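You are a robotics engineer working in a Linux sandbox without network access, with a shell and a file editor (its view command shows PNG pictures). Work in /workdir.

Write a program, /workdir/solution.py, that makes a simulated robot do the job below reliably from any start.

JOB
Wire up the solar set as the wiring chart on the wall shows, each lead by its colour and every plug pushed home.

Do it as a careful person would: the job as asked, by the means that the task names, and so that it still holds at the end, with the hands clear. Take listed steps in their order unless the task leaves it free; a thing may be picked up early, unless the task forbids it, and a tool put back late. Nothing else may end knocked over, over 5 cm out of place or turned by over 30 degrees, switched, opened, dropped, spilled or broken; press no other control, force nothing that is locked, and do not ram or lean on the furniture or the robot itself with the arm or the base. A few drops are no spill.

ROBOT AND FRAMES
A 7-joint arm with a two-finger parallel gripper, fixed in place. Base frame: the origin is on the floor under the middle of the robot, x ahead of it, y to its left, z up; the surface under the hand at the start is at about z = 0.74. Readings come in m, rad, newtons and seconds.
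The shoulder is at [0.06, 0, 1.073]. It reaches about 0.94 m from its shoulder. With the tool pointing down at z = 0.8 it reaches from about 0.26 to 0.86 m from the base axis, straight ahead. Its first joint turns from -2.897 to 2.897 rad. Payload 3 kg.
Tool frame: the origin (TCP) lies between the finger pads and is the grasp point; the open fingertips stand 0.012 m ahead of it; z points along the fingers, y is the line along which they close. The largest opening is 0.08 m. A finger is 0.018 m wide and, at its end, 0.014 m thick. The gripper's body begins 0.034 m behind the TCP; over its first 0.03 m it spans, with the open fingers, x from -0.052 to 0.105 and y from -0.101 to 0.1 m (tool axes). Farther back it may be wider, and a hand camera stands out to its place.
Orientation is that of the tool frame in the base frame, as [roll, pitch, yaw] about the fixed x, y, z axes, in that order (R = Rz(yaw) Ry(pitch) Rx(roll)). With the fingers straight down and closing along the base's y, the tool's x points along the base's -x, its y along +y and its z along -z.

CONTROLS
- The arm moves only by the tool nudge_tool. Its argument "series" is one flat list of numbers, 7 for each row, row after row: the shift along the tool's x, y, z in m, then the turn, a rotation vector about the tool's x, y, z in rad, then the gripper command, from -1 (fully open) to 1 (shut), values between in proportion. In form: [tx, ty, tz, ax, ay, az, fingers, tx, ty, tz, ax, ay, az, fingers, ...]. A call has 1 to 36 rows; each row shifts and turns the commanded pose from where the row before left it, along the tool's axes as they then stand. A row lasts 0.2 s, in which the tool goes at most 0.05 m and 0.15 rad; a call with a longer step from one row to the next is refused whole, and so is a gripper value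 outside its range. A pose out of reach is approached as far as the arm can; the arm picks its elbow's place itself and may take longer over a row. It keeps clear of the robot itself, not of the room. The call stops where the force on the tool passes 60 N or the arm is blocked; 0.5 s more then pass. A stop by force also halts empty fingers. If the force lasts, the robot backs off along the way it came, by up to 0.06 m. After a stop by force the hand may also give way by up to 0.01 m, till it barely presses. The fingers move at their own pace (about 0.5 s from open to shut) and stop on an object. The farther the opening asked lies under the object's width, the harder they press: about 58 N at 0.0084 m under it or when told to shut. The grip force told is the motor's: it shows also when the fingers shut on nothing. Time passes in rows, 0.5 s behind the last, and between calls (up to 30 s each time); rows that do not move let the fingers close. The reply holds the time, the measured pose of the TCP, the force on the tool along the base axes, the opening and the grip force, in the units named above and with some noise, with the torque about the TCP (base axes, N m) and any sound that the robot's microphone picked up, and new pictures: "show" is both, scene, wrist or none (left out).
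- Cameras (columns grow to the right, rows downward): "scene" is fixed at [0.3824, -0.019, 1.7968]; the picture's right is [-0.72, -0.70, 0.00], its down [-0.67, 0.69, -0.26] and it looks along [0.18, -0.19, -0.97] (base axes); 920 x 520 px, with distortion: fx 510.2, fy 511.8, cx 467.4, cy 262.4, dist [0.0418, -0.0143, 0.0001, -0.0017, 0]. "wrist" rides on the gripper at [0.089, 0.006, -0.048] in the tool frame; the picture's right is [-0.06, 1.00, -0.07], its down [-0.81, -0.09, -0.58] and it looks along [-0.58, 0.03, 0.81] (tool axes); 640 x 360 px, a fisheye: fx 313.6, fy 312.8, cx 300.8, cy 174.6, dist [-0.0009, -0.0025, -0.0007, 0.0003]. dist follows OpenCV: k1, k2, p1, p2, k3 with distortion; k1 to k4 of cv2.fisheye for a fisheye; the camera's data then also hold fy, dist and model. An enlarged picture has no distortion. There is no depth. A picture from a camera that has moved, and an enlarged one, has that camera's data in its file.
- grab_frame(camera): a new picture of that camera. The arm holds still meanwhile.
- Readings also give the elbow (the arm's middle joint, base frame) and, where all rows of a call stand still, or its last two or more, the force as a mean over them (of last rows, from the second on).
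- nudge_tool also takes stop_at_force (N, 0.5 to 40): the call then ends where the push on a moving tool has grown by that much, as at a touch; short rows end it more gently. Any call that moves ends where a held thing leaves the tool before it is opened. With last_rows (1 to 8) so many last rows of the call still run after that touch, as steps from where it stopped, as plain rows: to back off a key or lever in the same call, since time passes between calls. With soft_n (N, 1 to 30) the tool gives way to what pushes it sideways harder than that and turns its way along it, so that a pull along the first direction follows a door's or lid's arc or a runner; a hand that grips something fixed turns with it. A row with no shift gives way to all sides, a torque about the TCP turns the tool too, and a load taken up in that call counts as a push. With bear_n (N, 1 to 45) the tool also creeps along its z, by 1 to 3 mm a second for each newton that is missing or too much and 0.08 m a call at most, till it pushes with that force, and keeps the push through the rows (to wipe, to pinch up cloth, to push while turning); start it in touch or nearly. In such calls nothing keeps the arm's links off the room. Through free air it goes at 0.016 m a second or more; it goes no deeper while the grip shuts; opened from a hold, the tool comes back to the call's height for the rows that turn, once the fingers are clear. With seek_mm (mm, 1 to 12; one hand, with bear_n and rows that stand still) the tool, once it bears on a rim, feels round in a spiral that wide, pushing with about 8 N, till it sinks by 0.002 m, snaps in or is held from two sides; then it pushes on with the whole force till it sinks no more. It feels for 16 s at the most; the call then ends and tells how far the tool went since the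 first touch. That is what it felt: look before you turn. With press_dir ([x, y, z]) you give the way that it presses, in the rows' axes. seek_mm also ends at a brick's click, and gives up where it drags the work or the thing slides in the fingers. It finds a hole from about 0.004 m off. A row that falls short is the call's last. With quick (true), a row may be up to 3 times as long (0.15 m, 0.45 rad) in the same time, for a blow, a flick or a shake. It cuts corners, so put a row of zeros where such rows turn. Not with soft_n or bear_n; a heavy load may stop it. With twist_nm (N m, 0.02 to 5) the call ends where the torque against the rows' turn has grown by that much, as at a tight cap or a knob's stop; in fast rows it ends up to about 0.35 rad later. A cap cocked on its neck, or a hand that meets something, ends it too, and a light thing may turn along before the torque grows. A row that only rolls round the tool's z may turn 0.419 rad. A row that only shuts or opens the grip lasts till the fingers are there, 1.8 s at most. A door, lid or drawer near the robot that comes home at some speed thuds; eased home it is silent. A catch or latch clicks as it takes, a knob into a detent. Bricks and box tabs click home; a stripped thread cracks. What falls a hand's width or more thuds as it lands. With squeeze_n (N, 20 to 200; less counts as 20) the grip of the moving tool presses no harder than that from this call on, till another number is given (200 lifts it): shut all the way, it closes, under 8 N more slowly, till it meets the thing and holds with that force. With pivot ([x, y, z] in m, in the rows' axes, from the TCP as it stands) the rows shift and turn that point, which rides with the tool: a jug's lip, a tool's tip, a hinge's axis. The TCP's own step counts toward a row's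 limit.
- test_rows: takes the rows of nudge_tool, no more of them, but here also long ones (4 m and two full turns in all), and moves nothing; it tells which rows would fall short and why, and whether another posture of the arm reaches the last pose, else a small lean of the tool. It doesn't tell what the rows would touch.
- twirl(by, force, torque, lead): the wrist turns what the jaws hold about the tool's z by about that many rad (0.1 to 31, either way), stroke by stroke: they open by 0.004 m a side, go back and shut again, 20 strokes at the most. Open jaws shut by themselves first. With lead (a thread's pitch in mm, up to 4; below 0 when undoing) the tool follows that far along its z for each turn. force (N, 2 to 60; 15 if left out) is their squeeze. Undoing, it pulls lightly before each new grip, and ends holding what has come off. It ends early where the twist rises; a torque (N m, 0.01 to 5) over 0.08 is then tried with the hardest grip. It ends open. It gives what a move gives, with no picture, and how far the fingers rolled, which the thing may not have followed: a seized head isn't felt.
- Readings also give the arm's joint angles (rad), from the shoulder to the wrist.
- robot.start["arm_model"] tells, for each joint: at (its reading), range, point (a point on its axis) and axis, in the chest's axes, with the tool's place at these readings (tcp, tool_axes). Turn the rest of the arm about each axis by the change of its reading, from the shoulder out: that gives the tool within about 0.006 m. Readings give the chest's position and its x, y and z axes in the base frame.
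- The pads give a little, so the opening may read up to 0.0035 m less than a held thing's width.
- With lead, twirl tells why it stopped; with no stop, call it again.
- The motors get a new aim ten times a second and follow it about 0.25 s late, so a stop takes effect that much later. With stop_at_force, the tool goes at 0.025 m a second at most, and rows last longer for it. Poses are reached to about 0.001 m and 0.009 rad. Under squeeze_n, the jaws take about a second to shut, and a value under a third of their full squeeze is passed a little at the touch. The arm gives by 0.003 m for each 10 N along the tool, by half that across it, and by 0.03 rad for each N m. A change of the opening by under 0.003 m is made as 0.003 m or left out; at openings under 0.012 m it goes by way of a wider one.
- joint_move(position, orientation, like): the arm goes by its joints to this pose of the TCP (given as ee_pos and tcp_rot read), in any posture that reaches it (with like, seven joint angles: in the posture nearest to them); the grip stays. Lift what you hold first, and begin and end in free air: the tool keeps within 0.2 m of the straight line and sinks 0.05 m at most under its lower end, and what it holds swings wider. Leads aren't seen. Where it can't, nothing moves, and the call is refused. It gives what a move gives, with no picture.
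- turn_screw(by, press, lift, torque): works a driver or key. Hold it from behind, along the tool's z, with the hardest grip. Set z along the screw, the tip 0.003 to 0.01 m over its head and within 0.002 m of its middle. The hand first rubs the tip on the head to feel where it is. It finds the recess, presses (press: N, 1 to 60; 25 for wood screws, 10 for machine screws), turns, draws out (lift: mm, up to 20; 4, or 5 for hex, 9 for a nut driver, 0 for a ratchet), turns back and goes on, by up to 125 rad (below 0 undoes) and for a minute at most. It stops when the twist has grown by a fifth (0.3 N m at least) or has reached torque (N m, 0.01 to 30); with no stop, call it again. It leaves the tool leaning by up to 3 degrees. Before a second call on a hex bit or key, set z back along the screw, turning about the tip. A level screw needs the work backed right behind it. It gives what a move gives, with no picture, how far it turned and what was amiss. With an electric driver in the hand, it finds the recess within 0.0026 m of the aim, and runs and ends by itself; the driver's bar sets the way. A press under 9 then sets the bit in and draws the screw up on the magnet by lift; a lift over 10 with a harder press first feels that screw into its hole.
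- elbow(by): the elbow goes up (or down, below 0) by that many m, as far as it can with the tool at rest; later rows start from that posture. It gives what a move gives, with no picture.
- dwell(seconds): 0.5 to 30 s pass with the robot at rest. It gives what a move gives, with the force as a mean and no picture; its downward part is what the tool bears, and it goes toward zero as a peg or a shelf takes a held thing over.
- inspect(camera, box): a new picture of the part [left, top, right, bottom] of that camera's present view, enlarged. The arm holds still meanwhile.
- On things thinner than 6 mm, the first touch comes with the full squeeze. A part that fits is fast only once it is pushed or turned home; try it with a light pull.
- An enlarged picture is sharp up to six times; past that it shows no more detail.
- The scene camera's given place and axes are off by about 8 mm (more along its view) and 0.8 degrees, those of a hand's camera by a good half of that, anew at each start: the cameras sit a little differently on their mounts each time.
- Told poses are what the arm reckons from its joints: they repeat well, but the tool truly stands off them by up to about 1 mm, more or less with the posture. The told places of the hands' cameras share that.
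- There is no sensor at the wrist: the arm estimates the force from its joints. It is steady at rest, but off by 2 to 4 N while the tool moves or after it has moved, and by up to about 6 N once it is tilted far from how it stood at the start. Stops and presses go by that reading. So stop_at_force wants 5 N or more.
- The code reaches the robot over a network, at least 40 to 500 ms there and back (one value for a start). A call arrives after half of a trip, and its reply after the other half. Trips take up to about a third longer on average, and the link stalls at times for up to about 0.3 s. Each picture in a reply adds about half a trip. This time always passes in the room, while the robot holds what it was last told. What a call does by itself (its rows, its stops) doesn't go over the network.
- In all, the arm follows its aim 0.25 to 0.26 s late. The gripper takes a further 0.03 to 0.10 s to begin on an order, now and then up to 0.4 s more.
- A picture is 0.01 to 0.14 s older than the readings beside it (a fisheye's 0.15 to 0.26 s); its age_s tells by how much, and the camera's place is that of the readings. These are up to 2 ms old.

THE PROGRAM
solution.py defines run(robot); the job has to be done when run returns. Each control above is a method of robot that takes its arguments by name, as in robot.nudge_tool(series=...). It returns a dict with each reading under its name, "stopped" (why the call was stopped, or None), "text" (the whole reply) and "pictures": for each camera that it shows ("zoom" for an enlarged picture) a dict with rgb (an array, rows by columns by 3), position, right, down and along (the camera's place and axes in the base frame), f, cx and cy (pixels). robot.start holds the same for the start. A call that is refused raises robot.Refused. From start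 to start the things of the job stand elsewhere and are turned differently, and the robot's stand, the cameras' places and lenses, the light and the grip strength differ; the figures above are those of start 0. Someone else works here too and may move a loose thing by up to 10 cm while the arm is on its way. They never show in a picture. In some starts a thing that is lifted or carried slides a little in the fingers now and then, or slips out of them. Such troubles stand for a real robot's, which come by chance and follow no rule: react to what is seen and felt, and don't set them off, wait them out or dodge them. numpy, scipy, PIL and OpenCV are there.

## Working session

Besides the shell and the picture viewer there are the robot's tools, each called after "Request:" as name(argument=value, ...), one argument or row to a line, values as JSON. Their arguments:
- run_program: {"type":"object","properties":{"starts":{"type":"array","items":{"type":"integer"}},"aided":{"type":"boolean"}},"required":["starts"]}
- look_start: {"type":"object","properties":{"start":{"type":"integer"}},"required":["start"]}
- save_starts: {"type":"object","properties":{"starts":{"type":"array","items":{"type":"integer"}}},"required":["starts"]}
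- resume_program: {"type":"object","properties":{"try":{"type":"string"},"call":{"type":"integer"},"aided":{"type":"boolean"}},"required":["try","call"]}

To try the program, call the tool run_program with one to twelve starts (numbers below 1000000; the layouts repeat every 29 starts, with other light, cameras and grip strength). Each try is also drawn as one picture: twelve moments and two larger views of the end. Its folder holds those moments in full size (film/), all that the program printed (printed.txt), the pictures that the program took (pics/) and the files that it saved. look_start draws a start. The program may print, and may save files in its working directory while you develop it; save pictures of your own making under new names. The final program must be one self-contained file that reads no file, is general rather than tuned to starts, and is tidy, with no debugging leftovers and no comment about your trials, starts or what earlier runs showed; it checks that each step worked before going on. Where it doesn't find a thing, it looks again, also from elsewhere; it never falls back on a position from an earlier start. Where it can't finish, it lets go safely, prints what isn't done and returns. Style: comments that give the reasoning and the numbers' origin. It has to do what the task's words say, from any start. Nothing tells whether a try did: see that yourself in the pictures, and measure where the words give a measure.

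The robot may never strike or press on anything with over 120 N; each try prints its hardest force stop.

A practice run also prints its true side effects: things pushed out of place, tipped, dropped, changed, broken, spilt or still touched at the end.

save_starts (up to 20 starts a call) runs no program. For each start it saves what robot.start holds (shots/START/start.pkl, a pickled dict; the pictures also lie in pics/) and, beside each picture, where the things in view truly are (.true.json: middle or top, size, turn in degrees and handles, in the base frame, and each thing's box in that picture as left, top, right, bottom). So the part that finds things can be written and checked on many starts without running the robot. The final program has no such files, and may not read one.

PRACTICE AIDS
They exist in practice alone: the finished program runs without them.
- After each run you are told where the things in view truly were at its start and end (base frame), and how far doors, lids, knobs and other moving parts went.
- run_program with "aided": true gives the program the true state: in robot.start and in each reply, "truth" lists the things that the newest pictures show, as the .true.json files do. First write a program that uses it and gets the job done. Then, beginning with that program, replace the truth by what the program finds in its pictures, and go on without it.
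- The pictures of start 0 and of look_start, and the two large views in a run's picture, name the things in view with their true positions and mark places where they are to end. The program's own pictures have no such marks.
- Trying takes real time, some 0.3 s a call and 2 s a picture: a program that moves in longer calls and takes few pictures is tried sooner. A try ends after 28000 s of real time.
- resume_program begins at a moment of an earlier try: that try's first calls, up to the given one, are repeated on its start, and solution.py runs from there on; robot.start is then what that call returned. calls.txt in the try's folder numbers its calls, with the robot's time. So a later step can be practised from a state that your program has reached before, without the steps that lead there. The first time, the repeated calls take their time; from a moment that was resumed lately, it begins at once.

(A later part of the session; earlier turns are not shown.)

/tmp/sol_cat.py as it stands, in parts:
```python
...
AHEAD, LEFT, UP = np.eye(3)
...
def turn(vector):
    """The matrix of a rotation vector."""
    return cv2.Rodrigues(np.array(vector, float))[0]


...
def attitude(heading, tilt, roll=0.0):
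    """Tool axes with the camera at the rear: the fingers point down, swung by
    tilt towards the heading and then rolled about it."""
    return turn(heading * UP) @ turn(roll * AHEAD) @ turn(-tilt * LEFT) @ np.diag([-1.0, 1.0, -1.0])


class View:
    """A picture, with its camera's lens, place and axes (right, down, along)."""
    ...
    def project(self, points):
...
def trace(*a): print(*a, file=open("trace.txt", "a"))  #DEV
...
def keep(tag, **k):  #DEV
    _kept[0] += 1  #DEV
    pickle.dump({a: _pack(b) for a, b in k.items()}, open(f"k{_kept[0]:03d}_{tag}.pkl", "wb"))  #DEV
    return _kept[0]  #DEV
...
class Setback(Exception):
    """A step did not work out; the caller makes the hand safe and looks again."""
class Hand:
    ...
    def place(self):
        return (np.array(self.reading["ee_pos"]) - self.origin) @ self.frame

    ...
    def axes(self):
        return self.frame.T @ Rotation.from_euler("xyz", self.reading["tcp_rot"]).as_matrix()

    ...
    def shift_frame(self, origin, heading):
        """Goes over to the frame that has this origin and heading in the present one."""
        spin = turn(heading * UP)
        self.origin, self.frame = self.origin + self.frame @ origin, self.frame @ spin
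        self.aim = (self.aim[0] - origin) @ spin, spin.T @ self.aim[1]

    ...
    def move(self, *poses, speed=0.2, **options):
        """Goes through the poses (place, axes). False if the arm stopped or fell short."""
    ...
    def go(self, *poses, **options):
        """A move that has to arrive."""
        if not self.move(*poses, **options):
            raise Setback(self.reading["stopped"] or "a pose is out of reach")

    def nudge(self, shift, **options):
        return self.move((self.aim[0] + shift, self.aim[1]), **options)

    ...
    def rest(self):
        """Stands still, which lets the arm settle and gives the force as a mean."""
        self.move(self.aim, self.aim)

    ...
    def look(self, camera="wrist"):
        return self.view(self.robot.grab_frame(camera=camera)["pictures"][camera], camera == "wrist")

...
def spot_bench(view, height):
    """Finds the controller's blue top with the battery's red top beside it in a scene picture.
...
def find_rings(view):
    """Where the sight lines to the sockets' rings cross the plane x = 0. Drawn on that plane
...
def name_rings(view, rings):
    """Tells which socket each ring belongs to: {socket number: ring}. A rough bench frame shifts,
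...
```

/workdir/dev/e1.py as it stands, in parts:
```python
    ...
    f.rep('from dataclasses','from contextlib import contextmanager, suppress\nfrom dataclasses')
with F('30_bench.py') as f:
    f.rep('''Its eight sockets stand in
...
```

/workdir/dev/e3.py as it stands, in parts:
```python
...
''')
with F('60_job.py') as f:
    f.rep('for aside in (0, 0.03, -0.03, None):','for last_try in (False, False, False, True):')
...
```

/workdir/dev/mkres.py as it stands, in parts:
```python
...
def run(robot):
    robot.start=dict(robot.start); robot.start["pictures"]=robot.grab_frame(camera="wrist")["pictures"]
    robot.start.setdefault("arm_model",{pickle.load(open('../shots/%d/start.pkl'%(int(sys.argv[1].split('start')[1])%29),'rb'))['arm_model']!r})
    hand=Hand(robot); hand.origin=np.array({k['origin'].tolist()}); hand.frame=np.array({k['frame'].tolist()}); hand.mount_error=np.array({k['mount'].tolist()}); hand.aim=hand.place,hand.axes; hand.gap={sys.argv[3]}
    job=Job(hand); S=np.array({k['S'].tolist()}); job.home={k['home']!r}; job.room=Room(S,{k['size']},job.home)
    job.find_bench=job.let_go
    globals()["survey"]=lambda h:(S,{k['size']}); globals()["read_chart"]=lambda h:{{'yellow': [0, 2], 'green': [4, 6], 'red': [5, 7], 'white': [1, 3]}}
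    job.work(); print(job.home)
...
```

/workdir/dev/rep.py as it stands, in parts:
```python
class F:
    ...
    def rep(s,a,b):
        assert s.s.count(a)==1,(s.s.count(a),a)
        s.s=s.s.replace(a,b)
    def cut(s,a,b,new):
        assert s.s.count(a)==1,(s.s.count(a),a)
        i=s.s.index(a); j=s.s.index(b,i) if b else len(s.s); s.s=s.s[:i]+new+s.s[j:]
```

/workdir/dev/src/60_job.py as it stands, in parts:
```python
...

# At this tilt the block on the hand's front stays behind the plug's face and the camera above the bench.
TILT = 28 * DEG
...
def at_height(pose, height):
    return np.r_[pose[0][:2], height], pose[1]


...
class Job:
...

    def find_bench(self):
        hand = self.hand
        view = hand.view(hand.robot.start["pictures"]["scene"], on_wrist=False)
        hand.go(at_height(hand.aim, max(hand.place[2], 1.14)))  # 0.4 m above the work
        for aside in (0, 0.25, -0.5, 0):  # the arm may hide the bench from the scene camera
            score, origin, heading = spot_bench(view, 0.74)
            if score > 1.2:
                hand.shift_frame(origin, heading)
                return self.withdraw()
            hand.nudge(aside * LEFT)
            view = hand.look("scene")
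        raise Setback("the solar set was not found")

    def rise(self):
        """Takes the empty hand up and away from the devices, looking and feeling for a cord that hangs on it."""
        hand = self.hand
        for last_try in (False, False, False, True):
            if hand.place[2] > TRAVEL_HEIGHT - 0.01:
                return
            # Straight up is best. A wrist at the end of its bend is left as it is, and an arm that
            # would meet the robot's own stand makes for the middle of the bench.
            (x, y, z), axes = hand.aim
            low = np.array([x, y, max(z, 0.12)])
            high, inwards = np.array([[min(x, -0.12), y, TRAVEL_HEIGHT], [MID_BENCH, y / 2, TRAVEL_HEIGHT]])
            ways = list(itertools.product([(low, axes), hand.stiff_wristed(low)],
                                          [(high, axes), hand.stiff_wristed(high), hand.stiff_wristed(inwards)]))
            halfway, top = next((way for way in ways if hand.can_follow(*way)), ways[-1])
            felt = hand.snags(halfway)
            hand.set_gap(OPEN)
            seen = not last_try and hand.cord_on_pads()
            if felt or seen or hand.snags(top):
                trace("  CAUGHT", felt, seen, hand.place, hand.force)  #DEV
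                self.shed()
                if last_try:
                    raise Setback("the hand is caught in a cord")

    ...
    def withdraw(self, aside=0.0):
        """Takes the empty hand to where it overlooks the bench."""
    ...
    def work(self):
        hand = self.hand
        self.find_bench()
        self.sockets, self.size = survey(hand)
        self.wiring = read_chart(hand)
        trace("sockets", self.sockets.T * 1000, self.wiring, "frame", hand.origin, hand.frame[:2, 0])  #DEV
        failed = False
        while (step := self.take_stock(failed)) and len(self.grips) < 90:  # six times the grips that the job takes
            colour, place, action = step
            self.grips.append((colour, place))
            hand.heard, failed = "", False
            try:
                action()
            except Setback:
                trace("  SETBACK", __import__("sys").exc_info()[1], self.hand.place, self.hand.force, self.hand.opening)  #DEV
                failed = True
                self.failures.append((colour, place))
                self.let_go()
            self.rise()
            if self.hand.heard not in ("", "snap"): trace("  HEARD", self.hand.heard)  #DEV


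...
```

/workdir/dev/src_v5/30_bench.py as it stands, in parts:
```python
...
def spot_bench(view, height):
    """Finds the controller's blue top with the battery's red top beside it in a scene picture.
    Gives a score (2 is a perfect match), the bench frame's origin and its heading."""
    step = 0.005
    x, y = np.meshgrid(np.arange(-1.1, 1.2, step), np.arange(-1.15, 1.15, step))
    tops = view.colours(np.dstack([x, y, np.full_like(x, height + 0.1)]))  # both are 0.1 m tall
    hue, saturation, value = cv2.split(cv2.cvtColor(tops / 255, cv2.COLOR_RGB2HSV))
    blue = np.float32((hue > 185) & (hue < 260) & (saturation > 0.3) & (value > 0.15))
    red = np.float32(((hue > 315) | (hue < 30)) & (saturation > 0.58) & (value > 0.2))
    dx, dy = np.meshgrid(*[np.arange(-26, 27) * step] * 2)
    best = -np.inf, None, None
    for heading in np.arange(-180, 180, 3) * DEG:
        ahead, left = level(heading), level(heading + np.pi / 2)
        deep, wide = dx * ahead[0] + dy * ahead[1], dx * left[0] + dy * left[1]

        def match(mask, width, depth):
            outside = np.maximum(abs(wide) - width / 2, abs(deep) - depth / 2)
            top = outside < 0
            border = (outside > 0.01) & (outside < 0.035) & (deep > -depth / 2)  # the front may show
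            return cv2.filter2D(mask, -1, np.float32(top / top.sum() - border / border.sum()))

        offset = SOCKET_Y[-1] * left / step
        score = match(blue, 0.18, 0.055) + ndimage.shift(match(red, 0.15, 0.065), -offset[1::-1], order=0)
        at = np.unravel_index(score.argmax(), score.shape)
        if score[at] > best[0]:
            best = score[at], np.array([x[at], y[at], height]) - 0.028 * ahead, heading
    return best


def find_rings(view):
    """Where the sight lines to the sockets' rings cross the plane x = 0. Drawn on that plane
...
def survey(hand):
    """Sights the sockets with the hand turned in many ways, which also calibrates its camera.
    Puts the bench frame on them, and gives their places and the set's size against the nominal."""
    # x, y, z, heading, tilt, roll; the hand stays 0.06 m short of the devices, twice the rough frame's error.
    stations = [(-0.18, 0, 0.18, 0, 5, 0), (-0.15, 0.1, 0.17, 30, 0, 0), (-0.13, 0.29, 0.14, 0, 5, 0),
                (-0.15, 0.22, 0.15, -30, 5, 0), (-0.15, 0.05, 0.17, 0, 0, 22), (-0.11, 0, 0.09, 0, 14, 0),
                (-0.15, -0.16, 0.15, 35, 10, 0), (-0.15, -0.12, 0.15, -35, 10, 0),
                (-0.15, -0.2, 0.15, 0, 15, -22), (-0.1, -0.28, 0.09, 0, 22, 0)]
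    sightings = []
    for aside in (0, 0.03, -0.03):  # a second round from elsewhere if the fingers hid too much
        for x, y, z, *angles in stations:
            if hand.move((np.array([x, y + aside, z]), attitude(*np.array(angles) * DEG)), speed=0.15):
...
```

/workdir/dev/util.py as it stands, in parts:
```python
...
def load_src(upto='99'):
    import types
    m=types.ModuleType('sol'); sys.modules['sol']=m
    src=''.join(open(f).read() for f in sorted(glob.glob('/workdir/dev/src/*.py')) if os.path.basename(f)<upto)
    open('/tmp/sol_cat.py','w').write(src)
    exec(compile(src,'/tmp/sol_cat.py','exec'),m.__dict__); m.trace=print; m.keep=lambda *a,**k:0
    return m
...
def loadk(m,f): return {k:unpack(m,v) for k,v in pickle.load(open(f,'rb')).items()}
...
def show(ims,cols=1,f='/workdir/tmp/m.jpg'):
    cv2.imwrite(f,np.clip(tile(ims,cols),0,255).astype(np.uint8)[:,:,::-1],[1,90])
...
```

```bash
cd /workdir/dev; cat util.py; cat > t19.py <<'EOF'
from util import *
m=load_src(); r=sys.argv[1]; ims=[]
for f in sorted(glob.glob(f'../runs/{r}/k*_survey.pkl'))[:10]:
    k=loadk(m,f); v=k['view']; rings=m.find_rings(v); nm=m.name_rings(v,rings)
    im=v.rgb.astype(np.uint8)[...,::-1].copy()
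    for p in rings: cv2.circle(im,tuple(v.project(p).astype(int)),3,(0,0,255),-1)
    for n,p in nm.items(): cv2.putText(im,str(n),tuple(v.project(p).astype(int)+[-5,30]),0,0.7,(255,0,255),2)
    print(f[-15:],rings[:,1:].round(3).tolist(),list(nm)); ims.append(im)
ims+= [0*ims[0]]*2
cv2.imwrite('../tmp/m.jpg',np.vstack([np.hstack(ims[i:i+3]) for i in range(0,12,3)]))
EOF
python3 t19.py 037_start280
```

```text
import json,glob,pickle,sys,os
import numpy as np, cv2
np.set_printoptions(precision=4,suppress=True,linewidth=170)
def loadp(f):
    f=f.replace('.png','').replace('.json','')
    p=json.load(open(f+'.json')); p['rgb']=cv2.imread(f+'.png')[:,:,::-1].copy(); return p
def load_src(upto='99'):
    import types
    m=types.ModuleType('sol'); sys.modules['sol']=m
    src=''.join(open(f).read() for f in sorted(glob.glob('/workdir/dev/src/*.py')) if os.path.basename(f)<upto)
    open('/tmp/sol_cat.py','w').write(src)
    exec(compile(src,'/tmp/sol_cat.py','exec'),m.__dict__); m.trace=print; m.keep=lambda *a,**k:0
    return m
def unpack(m,v):
    if isinstance(v,list): return [unpack(m,x) for x in v]
    if isinstance(v,tuple) and len(v)==2 and isinstance(v[0],str) and isinstance(v[1],dict):
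        o=object.__new__(getattr(m,v[0])); o.__dict__.update(v[1])
        if v[0]=='View': o.rgb=cv2.imdecode(o.rgb,1).astype(np.float32)
        return o
    return v
def loadk(m,f): return {k:unpack(m,v) for k,v in pickle.load(open(f,'rb')).items()}
def tile(ims,cols):
    h=max(i.shape[0] for i in ims); w=max(i.shape[1] for i in ims)
    ims=[np.pad(i,((0,h-i.shape[0]),(0,w-i.shape[1]),(0,0))) for i in ims]
    while len(ims)%cols: ims.append(np.zeros_like(ims[0]))
    return np.vstack([np.hstack(ims[i:i+cols]) for i in range(0,len(ims),cols)])
def show(ims,cols=1,f='/workdir/tmp/m.jpg'):
    cv2.imwrite(f,np.clip(tile(ims,cols),0,255).astype(np.uint8)[:,:,::-1],[1,90])
def label(im,t):
    im=np.ascontiguousarray(np.clip(im,0,255).astype(np.uint8)); cv2.putText(im,t,(4,16),0,.55,(0,255,255),1); return im
RGB=dict(yellow=(255,255,0),green=(0,255,0),red=(255,0,0),white=(0,200,255))
def draw_plan(m,P,plugs={},cords={},zoom=1,masks=True):
    im=np.clip(P.relative*130,0,255).astype(np.uint8)
    im[~P.seen]//=2
    im=cv2.resize(im,None,fx=zoom,fy=zoom,interpolation=cv2.INTER_LINEAR)
    px=lambda p:tuple(int(round(v)) for v in (((p-P.grid[0,0])[1::-1]/P.step+.5)*zoom-.5))
    if masks:
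        for c,k in P.masks.items():
            k=cv2.resize(k.astype(np.uint8),im.shape[1::-1],interpolation=cv2.INTER_NEAREST)
            cv2.drawContours(im,cv2.findContours(k,cv2.RETR_LIST,cv2.CHAIN_APPROX_NONE)[0],-1,RGB[c],1)
    for c,L in cords.items():
        if L is not None:
            for p in L: cv2.circle(im,px(p),1,(0,0,0),-1)
    for c,pl in plugs.items():
        for p in pl:
            cv2.line(im,px(p.middle),px(p.middle+m.level(p.heading)*.035),(255,0,255),1); cv2.circle(im,px(p.middle),2,(0,0,255),-1)
    return np.ascontiguousarray(im[::-1,::-1])
k001_survey.pkl [[-0.302, 0.01], [-0.114, 0.015], [0.008, 0.019], [0.063, 0.02], [0.116, 0.021], [0.284, 0.026], [-0.002, 0.07], [-0.002, 0.092]] [7, 4, 3, 2]
k002_survey.pkl [[-0.133, 0.009], [-0.005, 0.013], [0.051, 0.015], [0.106, 0.016], [0.161, 0.018], [0.279, 0.021], [-0.016, 0.067], [-0.016, 0.089]] [6, 4, 1, 0]
k003_survey.pkl [[-0.049, 0.018], [0.01, 0.02], [0.067, 0.021], [0.125, 0.023], [0.247, 0.025], [0.425, 0.027], [-0.06, 0.072], [-0.06, 0.094]] []
k004_survey.pkl [[0.022, 0.021], [0.078, 0.022], [0.134, 0.024], [0.254, 0.027], [0.429, 0.029]] []
k005_survey.pkl [[-0.126, 0.013], [-0.0, 0.017], [0.055, 0.019], [0.11, 0.02], [0.164, 0.022], [0.281, 0.025], [-0.011, 0.092]] [6, 4, 1, 0]
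k006_survey.pkl [[-0.324, 0.025], [-0.121, 0.028], [0.009, 0.03], [0.066, 0.031], [0.122, 0.032], [0.178, 0.033], [0.297, 0.034], [-0.002, 0.085]] [7, 4, 3, 2, 1]
k007_survey.pkl [[-0.266, 0.011], [-0.076, 0.016], [0.046, 0.019], [0.036, 0.073], [0.036, 0.095]] []
k008_survey.pkl [[-0.291, 0.014], [-0.099, 0.019], [0.024, 0.022], [0.079, 0.024], [0.133, 0.025], [0.014, 0.075], [0.014, 0.097]] [7, 4, 3, 2]
k009_survey.pkl [[-0.263, 0.014], [-0.075, 0.018], [0.046, 0.021], [0.1, 0.023], [0.036, 0.074], [0.036, 0.096]] []
k010_survey.pkl [[-0.243, 0.028], [-0.048, 0.03]] []
```

View /workdir/tmp/m.jpg

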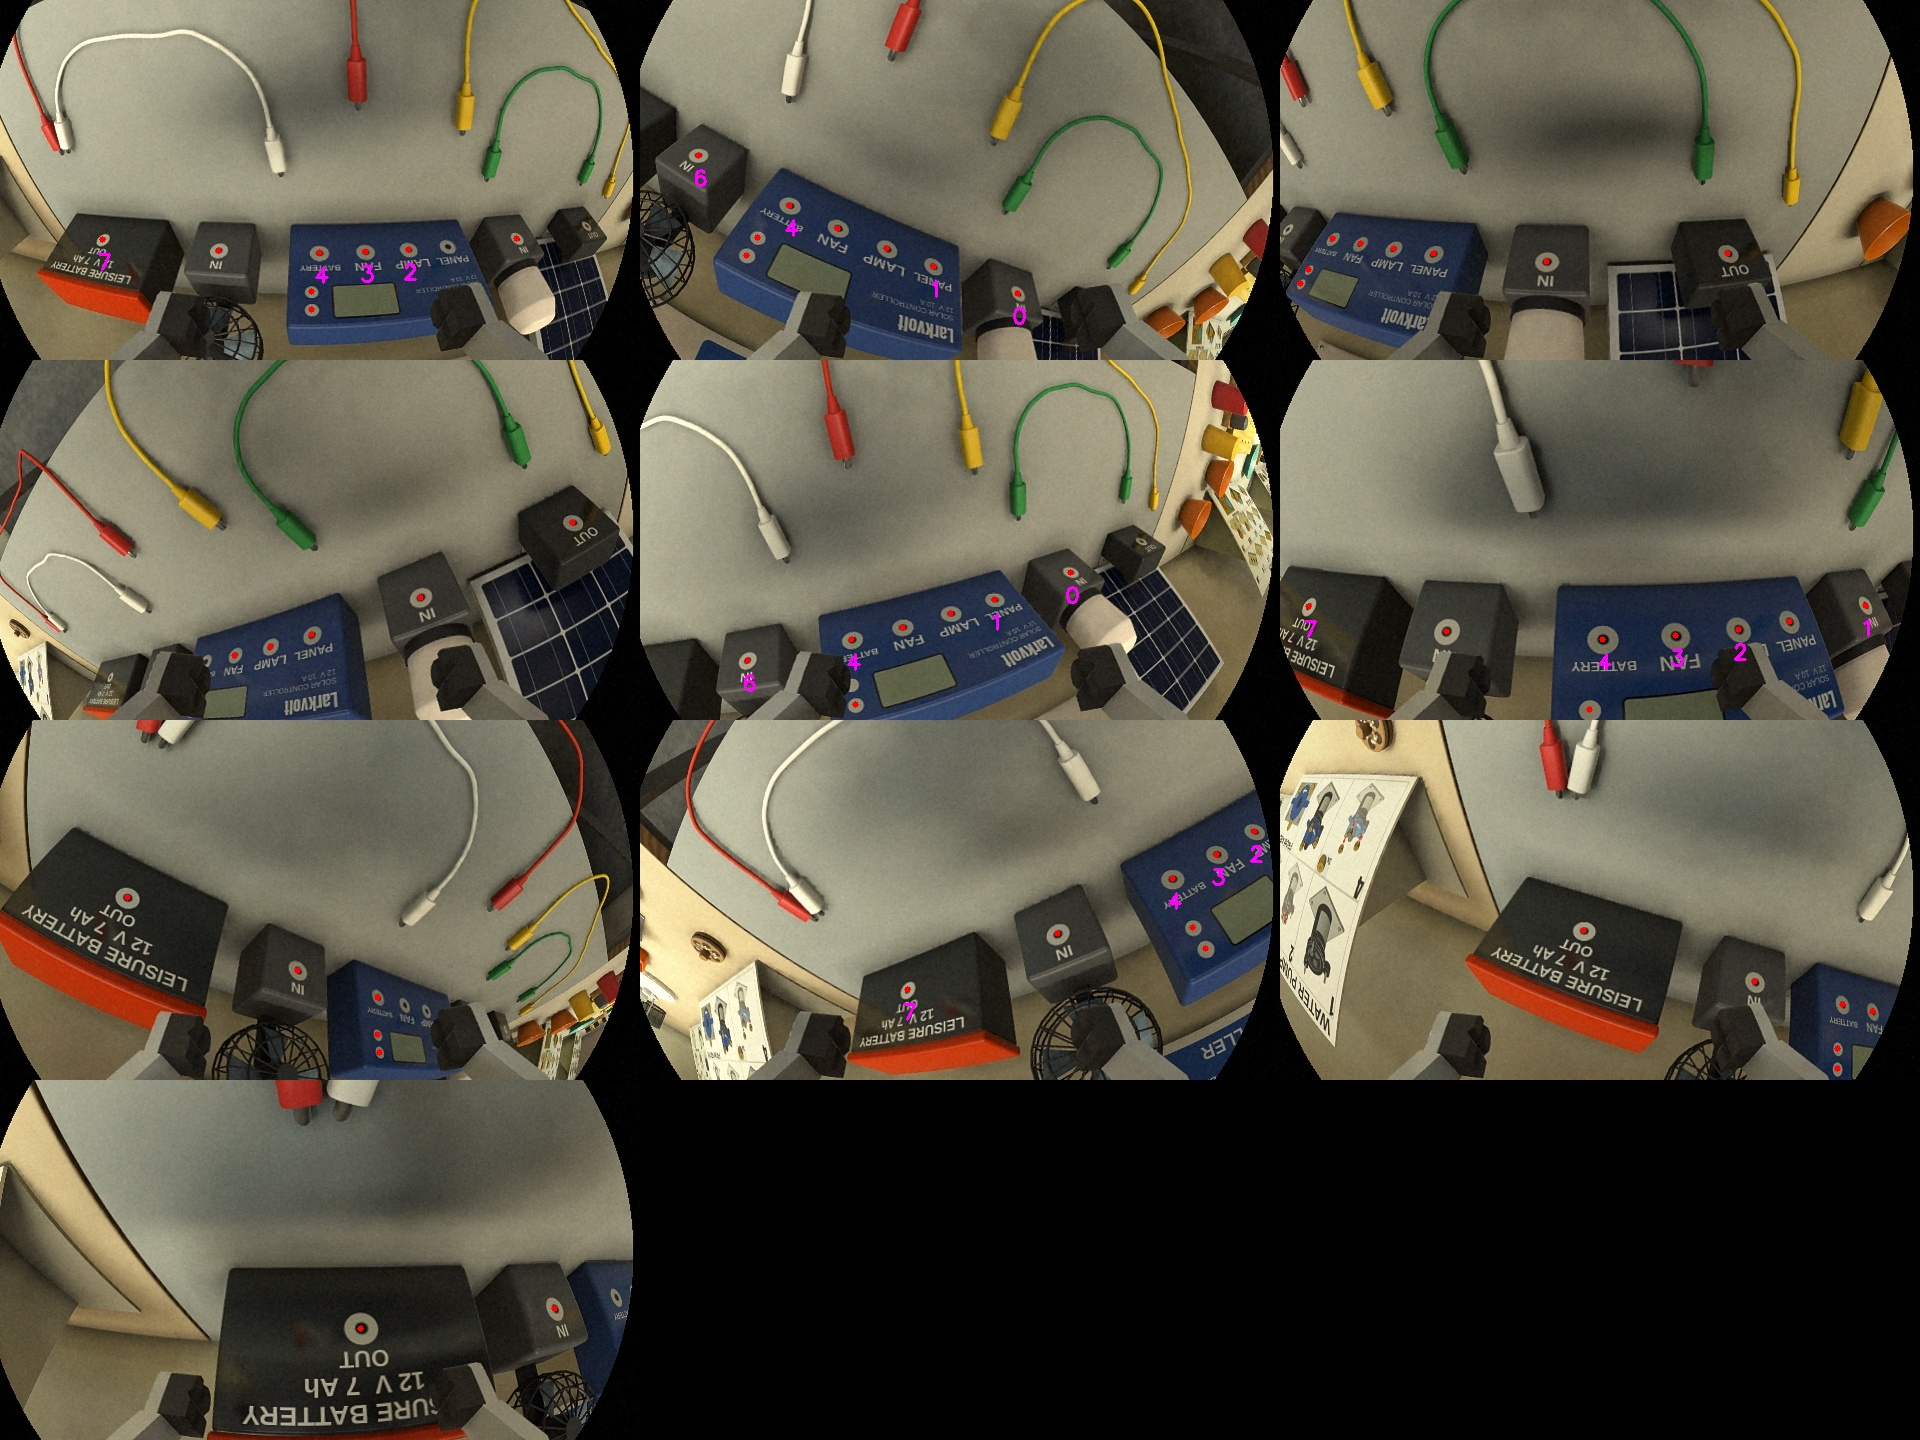

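Request:
save_starts(
  starts=[280],
)

```text
shots/280: start.pkl, pics/000_scene.true.json, pics/000_wrist.true.json
```

```bash
cd /workdir/dev; cat > t20.py <<'EOF'
from util import *
m=load_src(); ims=[]
for n in sys.argv[1:]:
    s=pickle.load(open(f'../shots/{n}/start.pkl','rb')); v=m.View(s['pictures']['scene'])
    sc,o,h=m.spot_bench(v,0.74); print(n,sc,o,h/m.DEG, v.place, v.axes[:,2])
    im=v.rgb.astype(np.uint8).copy(); R=m.turn(h*m.UP)
    for y,w in ((0,.09),(-.33,.075)):
        P=o+np.array([[0,y-w,.1],[.056,y-w,.1],[.056,y+w,.1],[0,y+w,.1]])@R.T
        cv2.polylines(im,[v.project(P).astype(np.int32)],True,(0,255,0),1)
    ims.append(im)
    hue,sat,val=cv2.split(cv2.cvtColor(v.rgb/255,cv2.COLOR_RGB2HSV))
    blue=(hue > 185) & (hue < 260) & (sat > 0.3) & (val > 0.15); red=((hue > 315) | (hue < 30)) & (sat > 0.58) & (val > 0.2)
    ims.append(np.dstack([red,0*red,blue])*255)
show(ims,2)
EOF
python3 t20.py 280
```

```text
280 1.7071102 [0.6852 0.4052 0.74  ] 45.0 [-0.2614  0.4668  1.3781] [ 0.8302 -0.1378 -0.5402]
```

View /workdir/tmp/m.jpg

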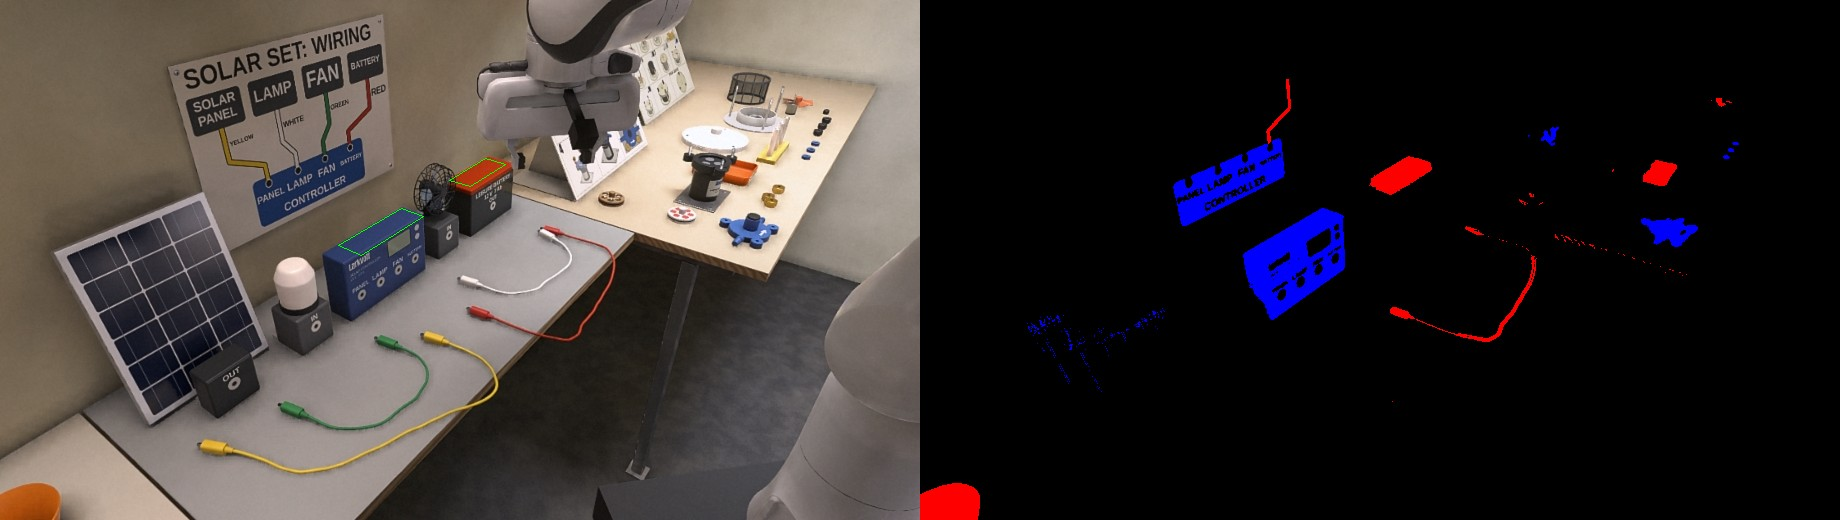

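```bash
cd /workdir/dev; grep -H "^frame change" ../runs/03[3-7]*/trace.txt | sed 's/.*start//; s/\/trace.txt:frame change//' | awk '{print}' | cut -c1-50 | paste - - ; ls ../shots | sort -n | tr '\n' ' '
```

```text
175 [-0.0162  0.0007  0.0027] 1.3380380462282477 s	176 [-0.0078  0.0048  0.0007] -0.7301220890001396 
177 [-0.0244 -0.0033  0.0065] -0.4701665174626173 	178 [-0.0068 -0.0075  0.0045] 0.100060465928998 si
179 [-0.0087 -0.0068  0.0043] -0.3827053614886125 	180 [ 0.0061  0.0078 -0.0036] -1.9669342051464385 
185 [-0.0282  0.0017  0.0029] 1.1757495850674948 s	189 [0.0108 0.0072 0.0068] -2.126072630848653 size
191 [ 0.0057 -0.0069  0.003 ] -0.47586807585292895	192 [0.003  0.0021 0.0006] -1.5680729841482082 siz
199 [-0.0083 -0.0018 -0.0015] -2.3812704135662255 	202 [ 0.0079 -0.0166 -0.0023] 0.1426983054988538 s
181 [ 0.0002 -0.0067  0.0026] -0.19779381961832948	183 [ 0.0211 -0.0108 -0.0031] -2.4356457796512383 
184 [-0.0005 -0.0148 -0.0045] -0.41652077770427215	187 [-0.0029 -0.0159  0.0013] 0.6522312195105225 s
204 [-0.0055 -0.0075  0.0028] -1.7007572371483612 	209 [ 0.0161 -0.0105 -0.0043] -2.0639799345281915 
214 [-0.0314 -0.0092  0.0046] 1.179409756965069 si	220 [ 0.0022 -0.0168  0.0026] -0.3413096028188284 
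221 [0.038  0.0095 0.0017] -1.4773974537665382 siz	228 [ 0.0109  0.0335 -0.0022] 0.48138849491662294 
231 [ 0.0033 -0.0107 -0.0045] -0.04982525073829124	250 [0.0056 0.0077 0.0019] -1.4233300736626053 siz
261 [ 0.0044 -0.0065 -0.0013] -2.5840757837518114 	269 [ 0.0041  0.0025 -0.0032] -3.03468547845457 si
273 [ 0.0049  0.011  -0.0097] -0.08227583965956367	275 [-0.0096 -0.0135  0.0021] 0.28490892203136664 
277 [-0.0033  0.0023  0.0095] -1.1749591727704416 	281 [ 0.0031 -0.0068 -0.0097] -1.172956790279578 s
282 [-0.0064 -0.0133 -0.0042] 0.3571339101340863 s	283 [ 0.0051 -0.0044  0.0091] 0.4983147610755823 s
284 [-0.0059 -0.0069  0.0024] 0.6214326489434673 s	285 [ 0.0064  0.0309 -0.0092] -2.1526241187314716 
287 [-0.0145 -0.0226 -0.0095] -1.0222674313023736 	
0 1 2 3 4 5 6 7 8 9 10 11 12 13 14 15 16 17 18 19 20 21 22 23 24 25 26 27 28 29 30 31 32 33 40 44 45 52 57 58 59 60 61 62 87 88 89 90 91 280 
```

Request:
save_starts(
  starts=[600,601,602,603,604,605,606,607,608,609,610,611,612,613,614,615,616,617,618,619],
)

```text
shots/600: start.pkl, pics/000_scene.true.json, pics/000_wrist.true.json
shots/601: start.pkl, pics/000_scene.true.json, pics/000_wrist.true.json
shots/602: start.pkl, pics/000_scene.true.json, pics/000_wrist.true.json
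shots/603: start.pkl, pics/000_scene.true.json, pics/000_wrist.true.json
shots/604: start.pkl, pics/000_scene.true.json, pics/000_wrist.true.json
shots/605: start.pkl, pics/000_scene.true.json, pics/000_wrist.true.json
shots/606: start.pkl, pics/000_scene.true.json, pics/000_wrist.true.json
shots/607: start.pkl, 
shots/608: start.pkl, pics/000_scene.true.json, pics/000_wrist.true.json
shots/609: start.pkl, pics/000_scene.true.json, pics/000_wrist.true.json
shots/610: start.pkl, pics/000_scene.true.json, pics/000_wrist.true.json
shots/611: start.pkl, pics/000_scene.true.json, pics/000_wrist.true.json
shots/612: start.pkl, pics/000_scene.true.json, pics/000_wrist.true.json
shots/613: start.pkl, pics/000_scene.true.json, pics/000_wrist.true.json
shots/614: start.pkl, pics/000_scene.true.json, pics/000_wrist.true.json
shots/615: start.pkl, pics/000_scene.true.json, pics/000_wrist.true.json
shots/616: start.pkl, pics/000_scene.true.json, pics/000_wrist.true.json
shots/617: start.pkl, pics/000_scene.true.json, pics/000_wrist.true.json
shots/618: start.pkl, pics/000_scene.true.json, pics/000_wrist.true.json
shots/619: start.pkl, pics/000_scene.true.json, pics/000_wrist.true.json
```

Request:
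save_starts(
  starts=[620,621,622,623,624,625,626,627,628,629,630,631,632,633,634,635,636,637,638,639],
)

```text
shots/620: start.pkl, pics/000_scene.true.json, pics/000_wrist.true.json
shots/621: start.pkl, pics/000_scene.true.json, pics/000_wrist.true.json
shots/622: start.pkl, pics/000_scene.true.json, pics/000_wrist.true.json
shots/623: start.pkl, pics/000_scene.true.json, pics/000_wrist.true.json
shots/624: start.pkl, 
shots/625: start.pkl, pics/000_scene.true.json, pics/000_wrist.true.json
shots/626: start.pkl, pics/000_scene.true.json, pics/000_wrist.true.json
shots/627: start.pkl, pics/000_scene.true.json, pics/000_wrist.true.json
shots/628: start.pkl, pics/000_scene.true.json, pics/000_wrist.true.json
shots/629: start.pkl, pics/000_scene.true.json, pics/000_wrist.true.json
shots/630: start.pkl, pics/000_scene.true.json, pics/000_wrist.true.json
shots/631: start.pkl, pics/000_scene.true.json, pics/000_wrist.true.json
shots/632: start.pkl, pics/000_scene.true.json, pics/000_wrist.true.json
shots/633: start.pkl, pics/000_scene.true.json, pics/000_wrist.true.json
shots/634: start.pkl, pics/000_scene.true.json, pics/000_wrist.true.json
shots/635: start.pkl, pics/000_scene.true.json, pics/000_wrist.true.json
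shots/636: start.pkl, pics/000_scene.true.json, pics/000_wrist.true.json
shots/637: start.pkl, pics/000_scene.true.json, pics/000_wrist.true.json
shots/638: start.pkl, pics/000_scene.true.json, pics/000_wrist.true.json
shots/639: start.pkl, pics/000_scene.true.json, pics/000_wrist.true.json
```

```bash
cd /workdir/dev; cat > t21.py <<'EOF'
from util import *
from multiprocessing import Pool
m=load_src()
def f(n):
    s=pickle.load(open(f'../shots/{n}/start.pkl','rb')); v=m.View(s['pictures']['scene'])
    sc,o,h=m.spot_bench(v,0.74); sw,ow,hw=m.spot_bench(m.View(s['pictures']['wrist']),0.74)
    return f"{n}:{sc:.2f}/{sw:.2f} el{np.degrees(np.arcsin(-v.axes[2,2])):.0f} d{np.linalg.norm(o-ow)*1000:.0f},{(h-hw)/m.DEG:.0f}"
print(' | '.join(Pool(4).map(f,[280]+list(range(600,640)))))
EOF
python3 t21.py; python3 t20.py 607 624
```

```text
280:1.71/1.77 el33 d73,3 | 600:1.69/1.02 el77 d16,0 | 601:1.70/1.81 el82 d26,3 | 602:1.77/1.96 el81 d16,3 | 603:1.81/0.91 el70 d91,-60 | 604:1.91/1.93 el77 d14,0 | 605:1.92/1.75 el80 d54,3 | 606:1.93/1.81 el72 d0,0 | 607:1.88/0.88 el68 d70,3 | 608:1.71/1.18 el80 d26,3 | 609:1.50/1.96 el67 d20,3 | 610:1.92/1.78 el76 d19,3 | 611:1.82/1.56 el66 d1,3 | 612:1.89/1.97 el77 d7,3 | 613:1.85/1.23 el69 d26,3 | 614:1.90/1.57 el69 d35,0 | 615:1.78/0.94 el73 d4,3 | 616:1.82/1.99 el70 d14,0 | 617:1.88/0.98 el68 d25,0 | 618:1.83/1.98 el76 d25,0 | 619:1.85/1.58 el71 d31,3 | 620:1.90/1.51 el68 d30,0 | 621:1.67/1.58 el73 d42,3 | 622:1.89/1.87 el73 d15,6 | 623:1.70/0.92 el74 d120,-18 | 624:1.83/0.95 el76 d355,-60 | 625:1.86/1.81 el69 d35,3 | 626:1.92/1.96 el67 d15,3 | 627:1.85/1.97 el75 d7,3 | 628:1.91/1.28 el76 d47,6 | 629:1.84/1.74 el76 d25,0 | 630:1.75/1.48 el67 d11,0 | 631:1.90/1.60 el67 d25,3 | 632:1.88/2.00 el69 d29,0 | 633:1.89/1.93 el75 d35,0 | 634:1.93/1.82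 el72 d14,3 | 635:1.93/1.46 el78 d28,3 | 636:1.94/0.78 el76 d58,75 | 637:1.64/1.66 el77 d19,3 | 638:1.83/1.93 el67 d7,0 | 639:1.88/0.98 el68 d658,186
607 1.8781078 [0.5302 0.3952 0.74  ] 45.0 [ 0.6053 -0.1964  2.0889] [-0.1125  0.3558 -0.9278]
624 1.8324428 [0.2485 0.672  0.74  ] 87.0 [0.4451 0.4135 1.8266] [-0.2014  0.1463 -0.9685]
```

View /workdir/tmp/m.jpg

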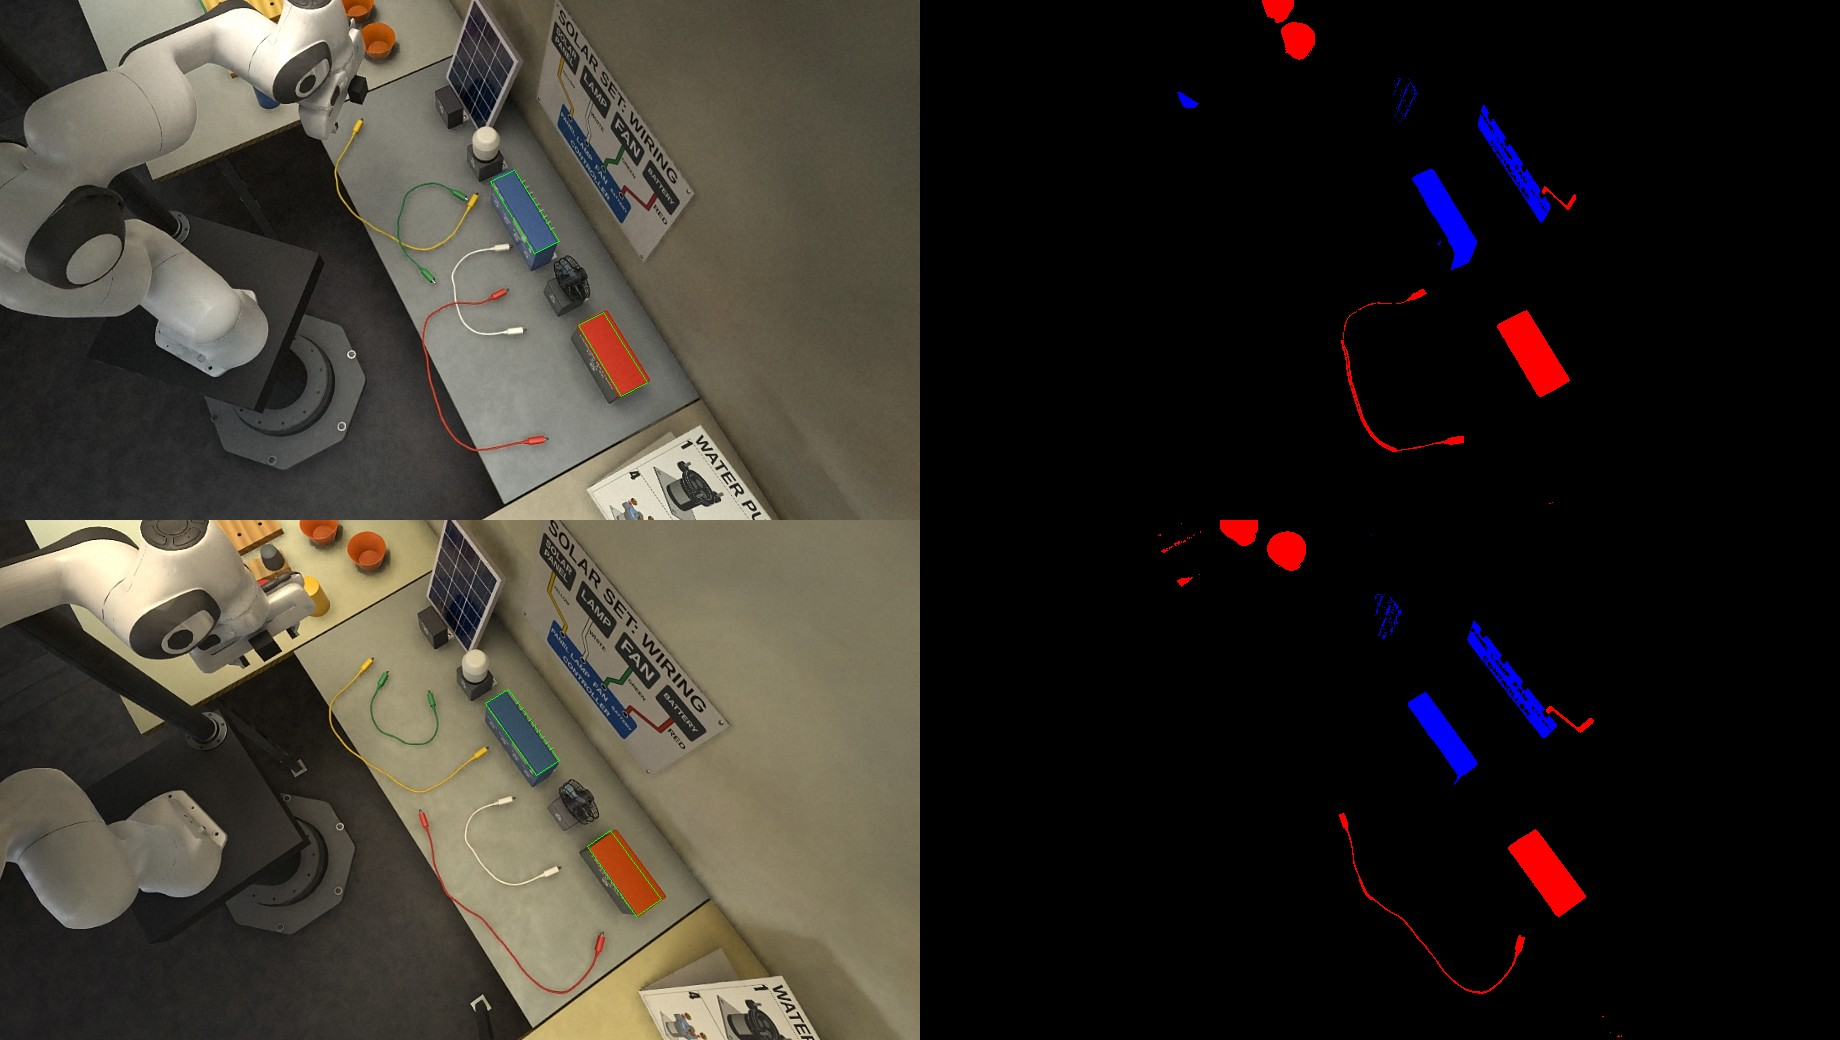

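```bash
cd /workdir/dev; cat > e.py <<'EOF'
from rep import F
with F('30_bench.py') as f:
    f.rep('''beside it in a scene picture.
    Gives a score (2 is a perfect match), the bench frame's origin and its heading."""''','''beside it, for a bench of
    that height. Gives the bench frame's origin and heading, or None."""''')
    f.rep('''    return best


def find_rings''','''    return best[1:] if best[0] > 1.2 else None  # one top alone scores 1 at most


def find_rings''')
    f.rep('''the hand stays 0.06 m short of the devices, twice the rough frame's error.''','''the hand stays 0.06 m short of the devices, thrice the rough frame's error.''')
with F('60_job.py') as f:
    f.cut('''    def find_bench(self):''','''    def rise(self):''','''    def views_from_afar(self):
        hand = self.hand
        hand.go(at_height(hand.aim, max(hand.place[2], WORK_HEIGHT + 0.4)))
        yield hand.view(hand.robot.start["pictures"]["scene"], on_wrist=False)
        for aside in (0, 0.25, -0.5):  # the arm may hide the bench from the scene camera
            hand.nudge(aside * LEFT)
            hand.rest()
            yield hand.look("scene")
            yield hand.look("wrist")

    def views_from_above(self):
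        hand = self.hand
        self.withdraw()
        for y in (-0.15, -0.05, -0.25):  # between the controller and the battery
            hand.move((np.array([-0.12, y, 0.42]), attitude(0, 0)))
            hand.rest()
            keep("above", view=hand.look())  #DEV
            yield hand.look()

    def find_bench(self, views, height):
        """Puts the frame on the bench, by the first of the views that shows it. False if none does."""
        for view in views:
            if found := spot_bench(view, height):
                trace("bench", found)  #DEV
                self.hand.shift_frame(*found)
                return True
        return False

''')
    f.rep('''        self.find_bench()
''','''        if not self.find_bench(self.views_from_afar(), WORK_HEIGHT):
            raise Setback("the solar set was not found")
        self.find_bench(self.views_from_above(), 0)  # a slanting view from afar may be 0.1 m off
''')
    f.rep('''# At this tilt the block''','''WORK_HEIGHT = 0.74  # of the bench top in the base frame, roughly, as the task gives it
# At this tilt the block''')
EOF
python3 e.py; sed -i 's/job.find_bench=job.let_go/job.let_go(); job.find_bench=lambda *a:True/' mkres.py; sh build.sh; grep -A6 -E "== k(11|13|45) " ../runs/037_start282/trace.txt | cut -c1-220; grep -A5 "== k47 " ../runs/037_start287/trace.txt | cut -c1-220;  grep -A14 "== k27 " ../runs/037_start277/trace.txt | cut -c1-330
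```

```text
1436 ../solution.py
== k11 t=44 ........ out [] y(-60,421,9,0.12) y(-151,45,24,0.06) g(-131,264,21,0.13) g(-36,188,60,0.11) r(-21,-91,-20,0.07) r(-43,-403,-33,0.13) w(-156,-100,33,0.06) w(-37,-263,45,0.13)
tug green end [-0.036  0.189] index 11 spot [-0.063  0.142] goal [-0.125  0.07 ] [ 26.  26.  28. -96.] avoid [] height 0.08
move: stopped in row 1: the held thing left the tool; the commanded pose is now the measured one [] [0.635, 0.675, 0.246, 2.025, 2.026, 0.009, -2.377]
  tug grip [-0.0687  0.1406  0.0161] 0.0027 17.9
  tug end 0.003 0.1
test_rows: would fall short: row 1, 2 (row 1: joint 5, 6 at its end (1 is at the shoulder); short by 0.037 m and 0.0 rad; another posture of the arm reaches the last pose) [1.196, 0.826, -0.326, 1.806, 2.656, -0.559, -1.
test_rows: would fall short: row 1 (row 1: joint 5, 6 at its end (1 is at the shoulder); short by 0.037 m and 0.0 rad; another posture of the arm reaches the last pose) [1.196, 0.826, -0.326, 1.806, 2.656, -0.559, -1.215
--
== k13 t=89 ........ out [] y(-60,422,10,0.13) y(-151,45,23,0.06) g(-132,266,18,0.14) g(-21,172,42,0.08) r(-22,-90,-20,0.07) r(-43,-403,-33,0.13) w(-156,-100,33,0.07) w(-37,-263,45,0.14)
tug green end [-0.022  0.173] index 5 spot [-0.04   0.156] goal [-0.125  0.14 ] [ 19.  19.  28. -19.] avoid [] height 0.08
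move: stopped in row 2: the held thing left the tool; the commanded pose is now the measured one [] [0.435, 0.744, 0.417, 2.25, 0.443, -0.312, -0.787]
  tug grip [-0.0458  0.1525  0.0187] 0.0036 4.6
  tug end 0.0036 4.8

== k15 t=133 ........ out [] y(-60,421,9,0.12) y(-151,46,20,0.06) g(-131,280,-9,0.15) g(-99,140,22,0.08) r(-21,-91,-20,0.07) r(-43,-403,-33,0.14) w(-156,-100,33,0.08) w(-37,-263,45,0.13)
--
== k45 t=672 YWY..R.R out [-2, 3, -1, -1, -2] g(-95,311,-42,0.15) g(-101,228,19,0.12) w(-128,-71,-39,0.06)
tug white end [-0.128 -0.071] index 9 spot [-0.161 -0.041] goal [-0.14 -0.07] [-58. -58.  10.  23.] avoid [] height 0.08
move: stopped in row 2: the held thing left the tool; the commanded pose is now the measured one [] [0.454, 0.506, -0.103, 2.428, -0.686, 0.098, 1.365]
  tug grip [-0.1621 -0.0375  0.0148] 0.0036 4.2
  tug end 0.0033 0.1

== k47 t=713 YWY..R.R out [-2, 3, -1, -1, -2] g(-95,312,-42,0.14) g(-101,229,19,0.12) w(-131,-70,-45,0.06)
== k47 t=632 YWY.GRGR out [-1, 5, 0, 1, 1, 0, 0] w(-169,-85,-74,0.07)
tug white end [-0.17  -0.085] index 9 spot [-0.18  -0.041] goal [-0.14 -0.07] [-53. -53.  10.  18.] avoid [] height 0.08
move: stopped in row 2: the held thing left the tool; the commanded pose is now the measured one [] [-0.346, 0.504, -0.201, 2.525, -0.546, -0.049, 0.932]
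  tug grip [-0.183  -0.0407  0.0161] 0.0036 6.3
  tug end 0.0036 5.9

== k27 t=368 ..Y..R.R out [-1, 1, -1] y(-168,406,39,0.15) g(-25,356,2,0.13) g(-21,171,2,0.13) w(-111,-177,-29,0.07) w(-68,-316,-11,0.09)
plug_in yellow [-0.1683  0.407 ] 40 -> 0
  close [(array([-0. ,  0.5]), -1, 0.07)]
swing 0
swing 1
swing -1
  SETBACK the arm cannot follow the way [-0.2004  0.2782  0.3805] [ 0.8606 -2.4144  0.    ] 0.0239

== k29 t=404 ..Y..R.R out [0, 1, -2] y(-168,407,40,0.15) g(-24,356,2,0.13) g(-21,171,2,0.13) w(-111,-178,-29,0.07) w(-68,-317,-11,0.10)
tug yellow end [-0.168  0.407] index 1 spot [-0.173  0.406] goal [-0.17  0.33] [ 55.  55.  10. -55.] avoid [] height 0.08
  tug grip [-0.1745  0.4033  0.0148] 0.0117 20.5
  tug end 0.0117 20.3

== k31 t=456 ..Y..R.R out [-1, 1, -2] y(-162,331,3,0.15) g(-24,356,2,0.17) g(-20,172,2,0.12) w(-111,-177,-28,0.07) w(-68,-316,-11,0.09)
plug_in yellow [-0.1624  0.331 ] 4 -> 0
```

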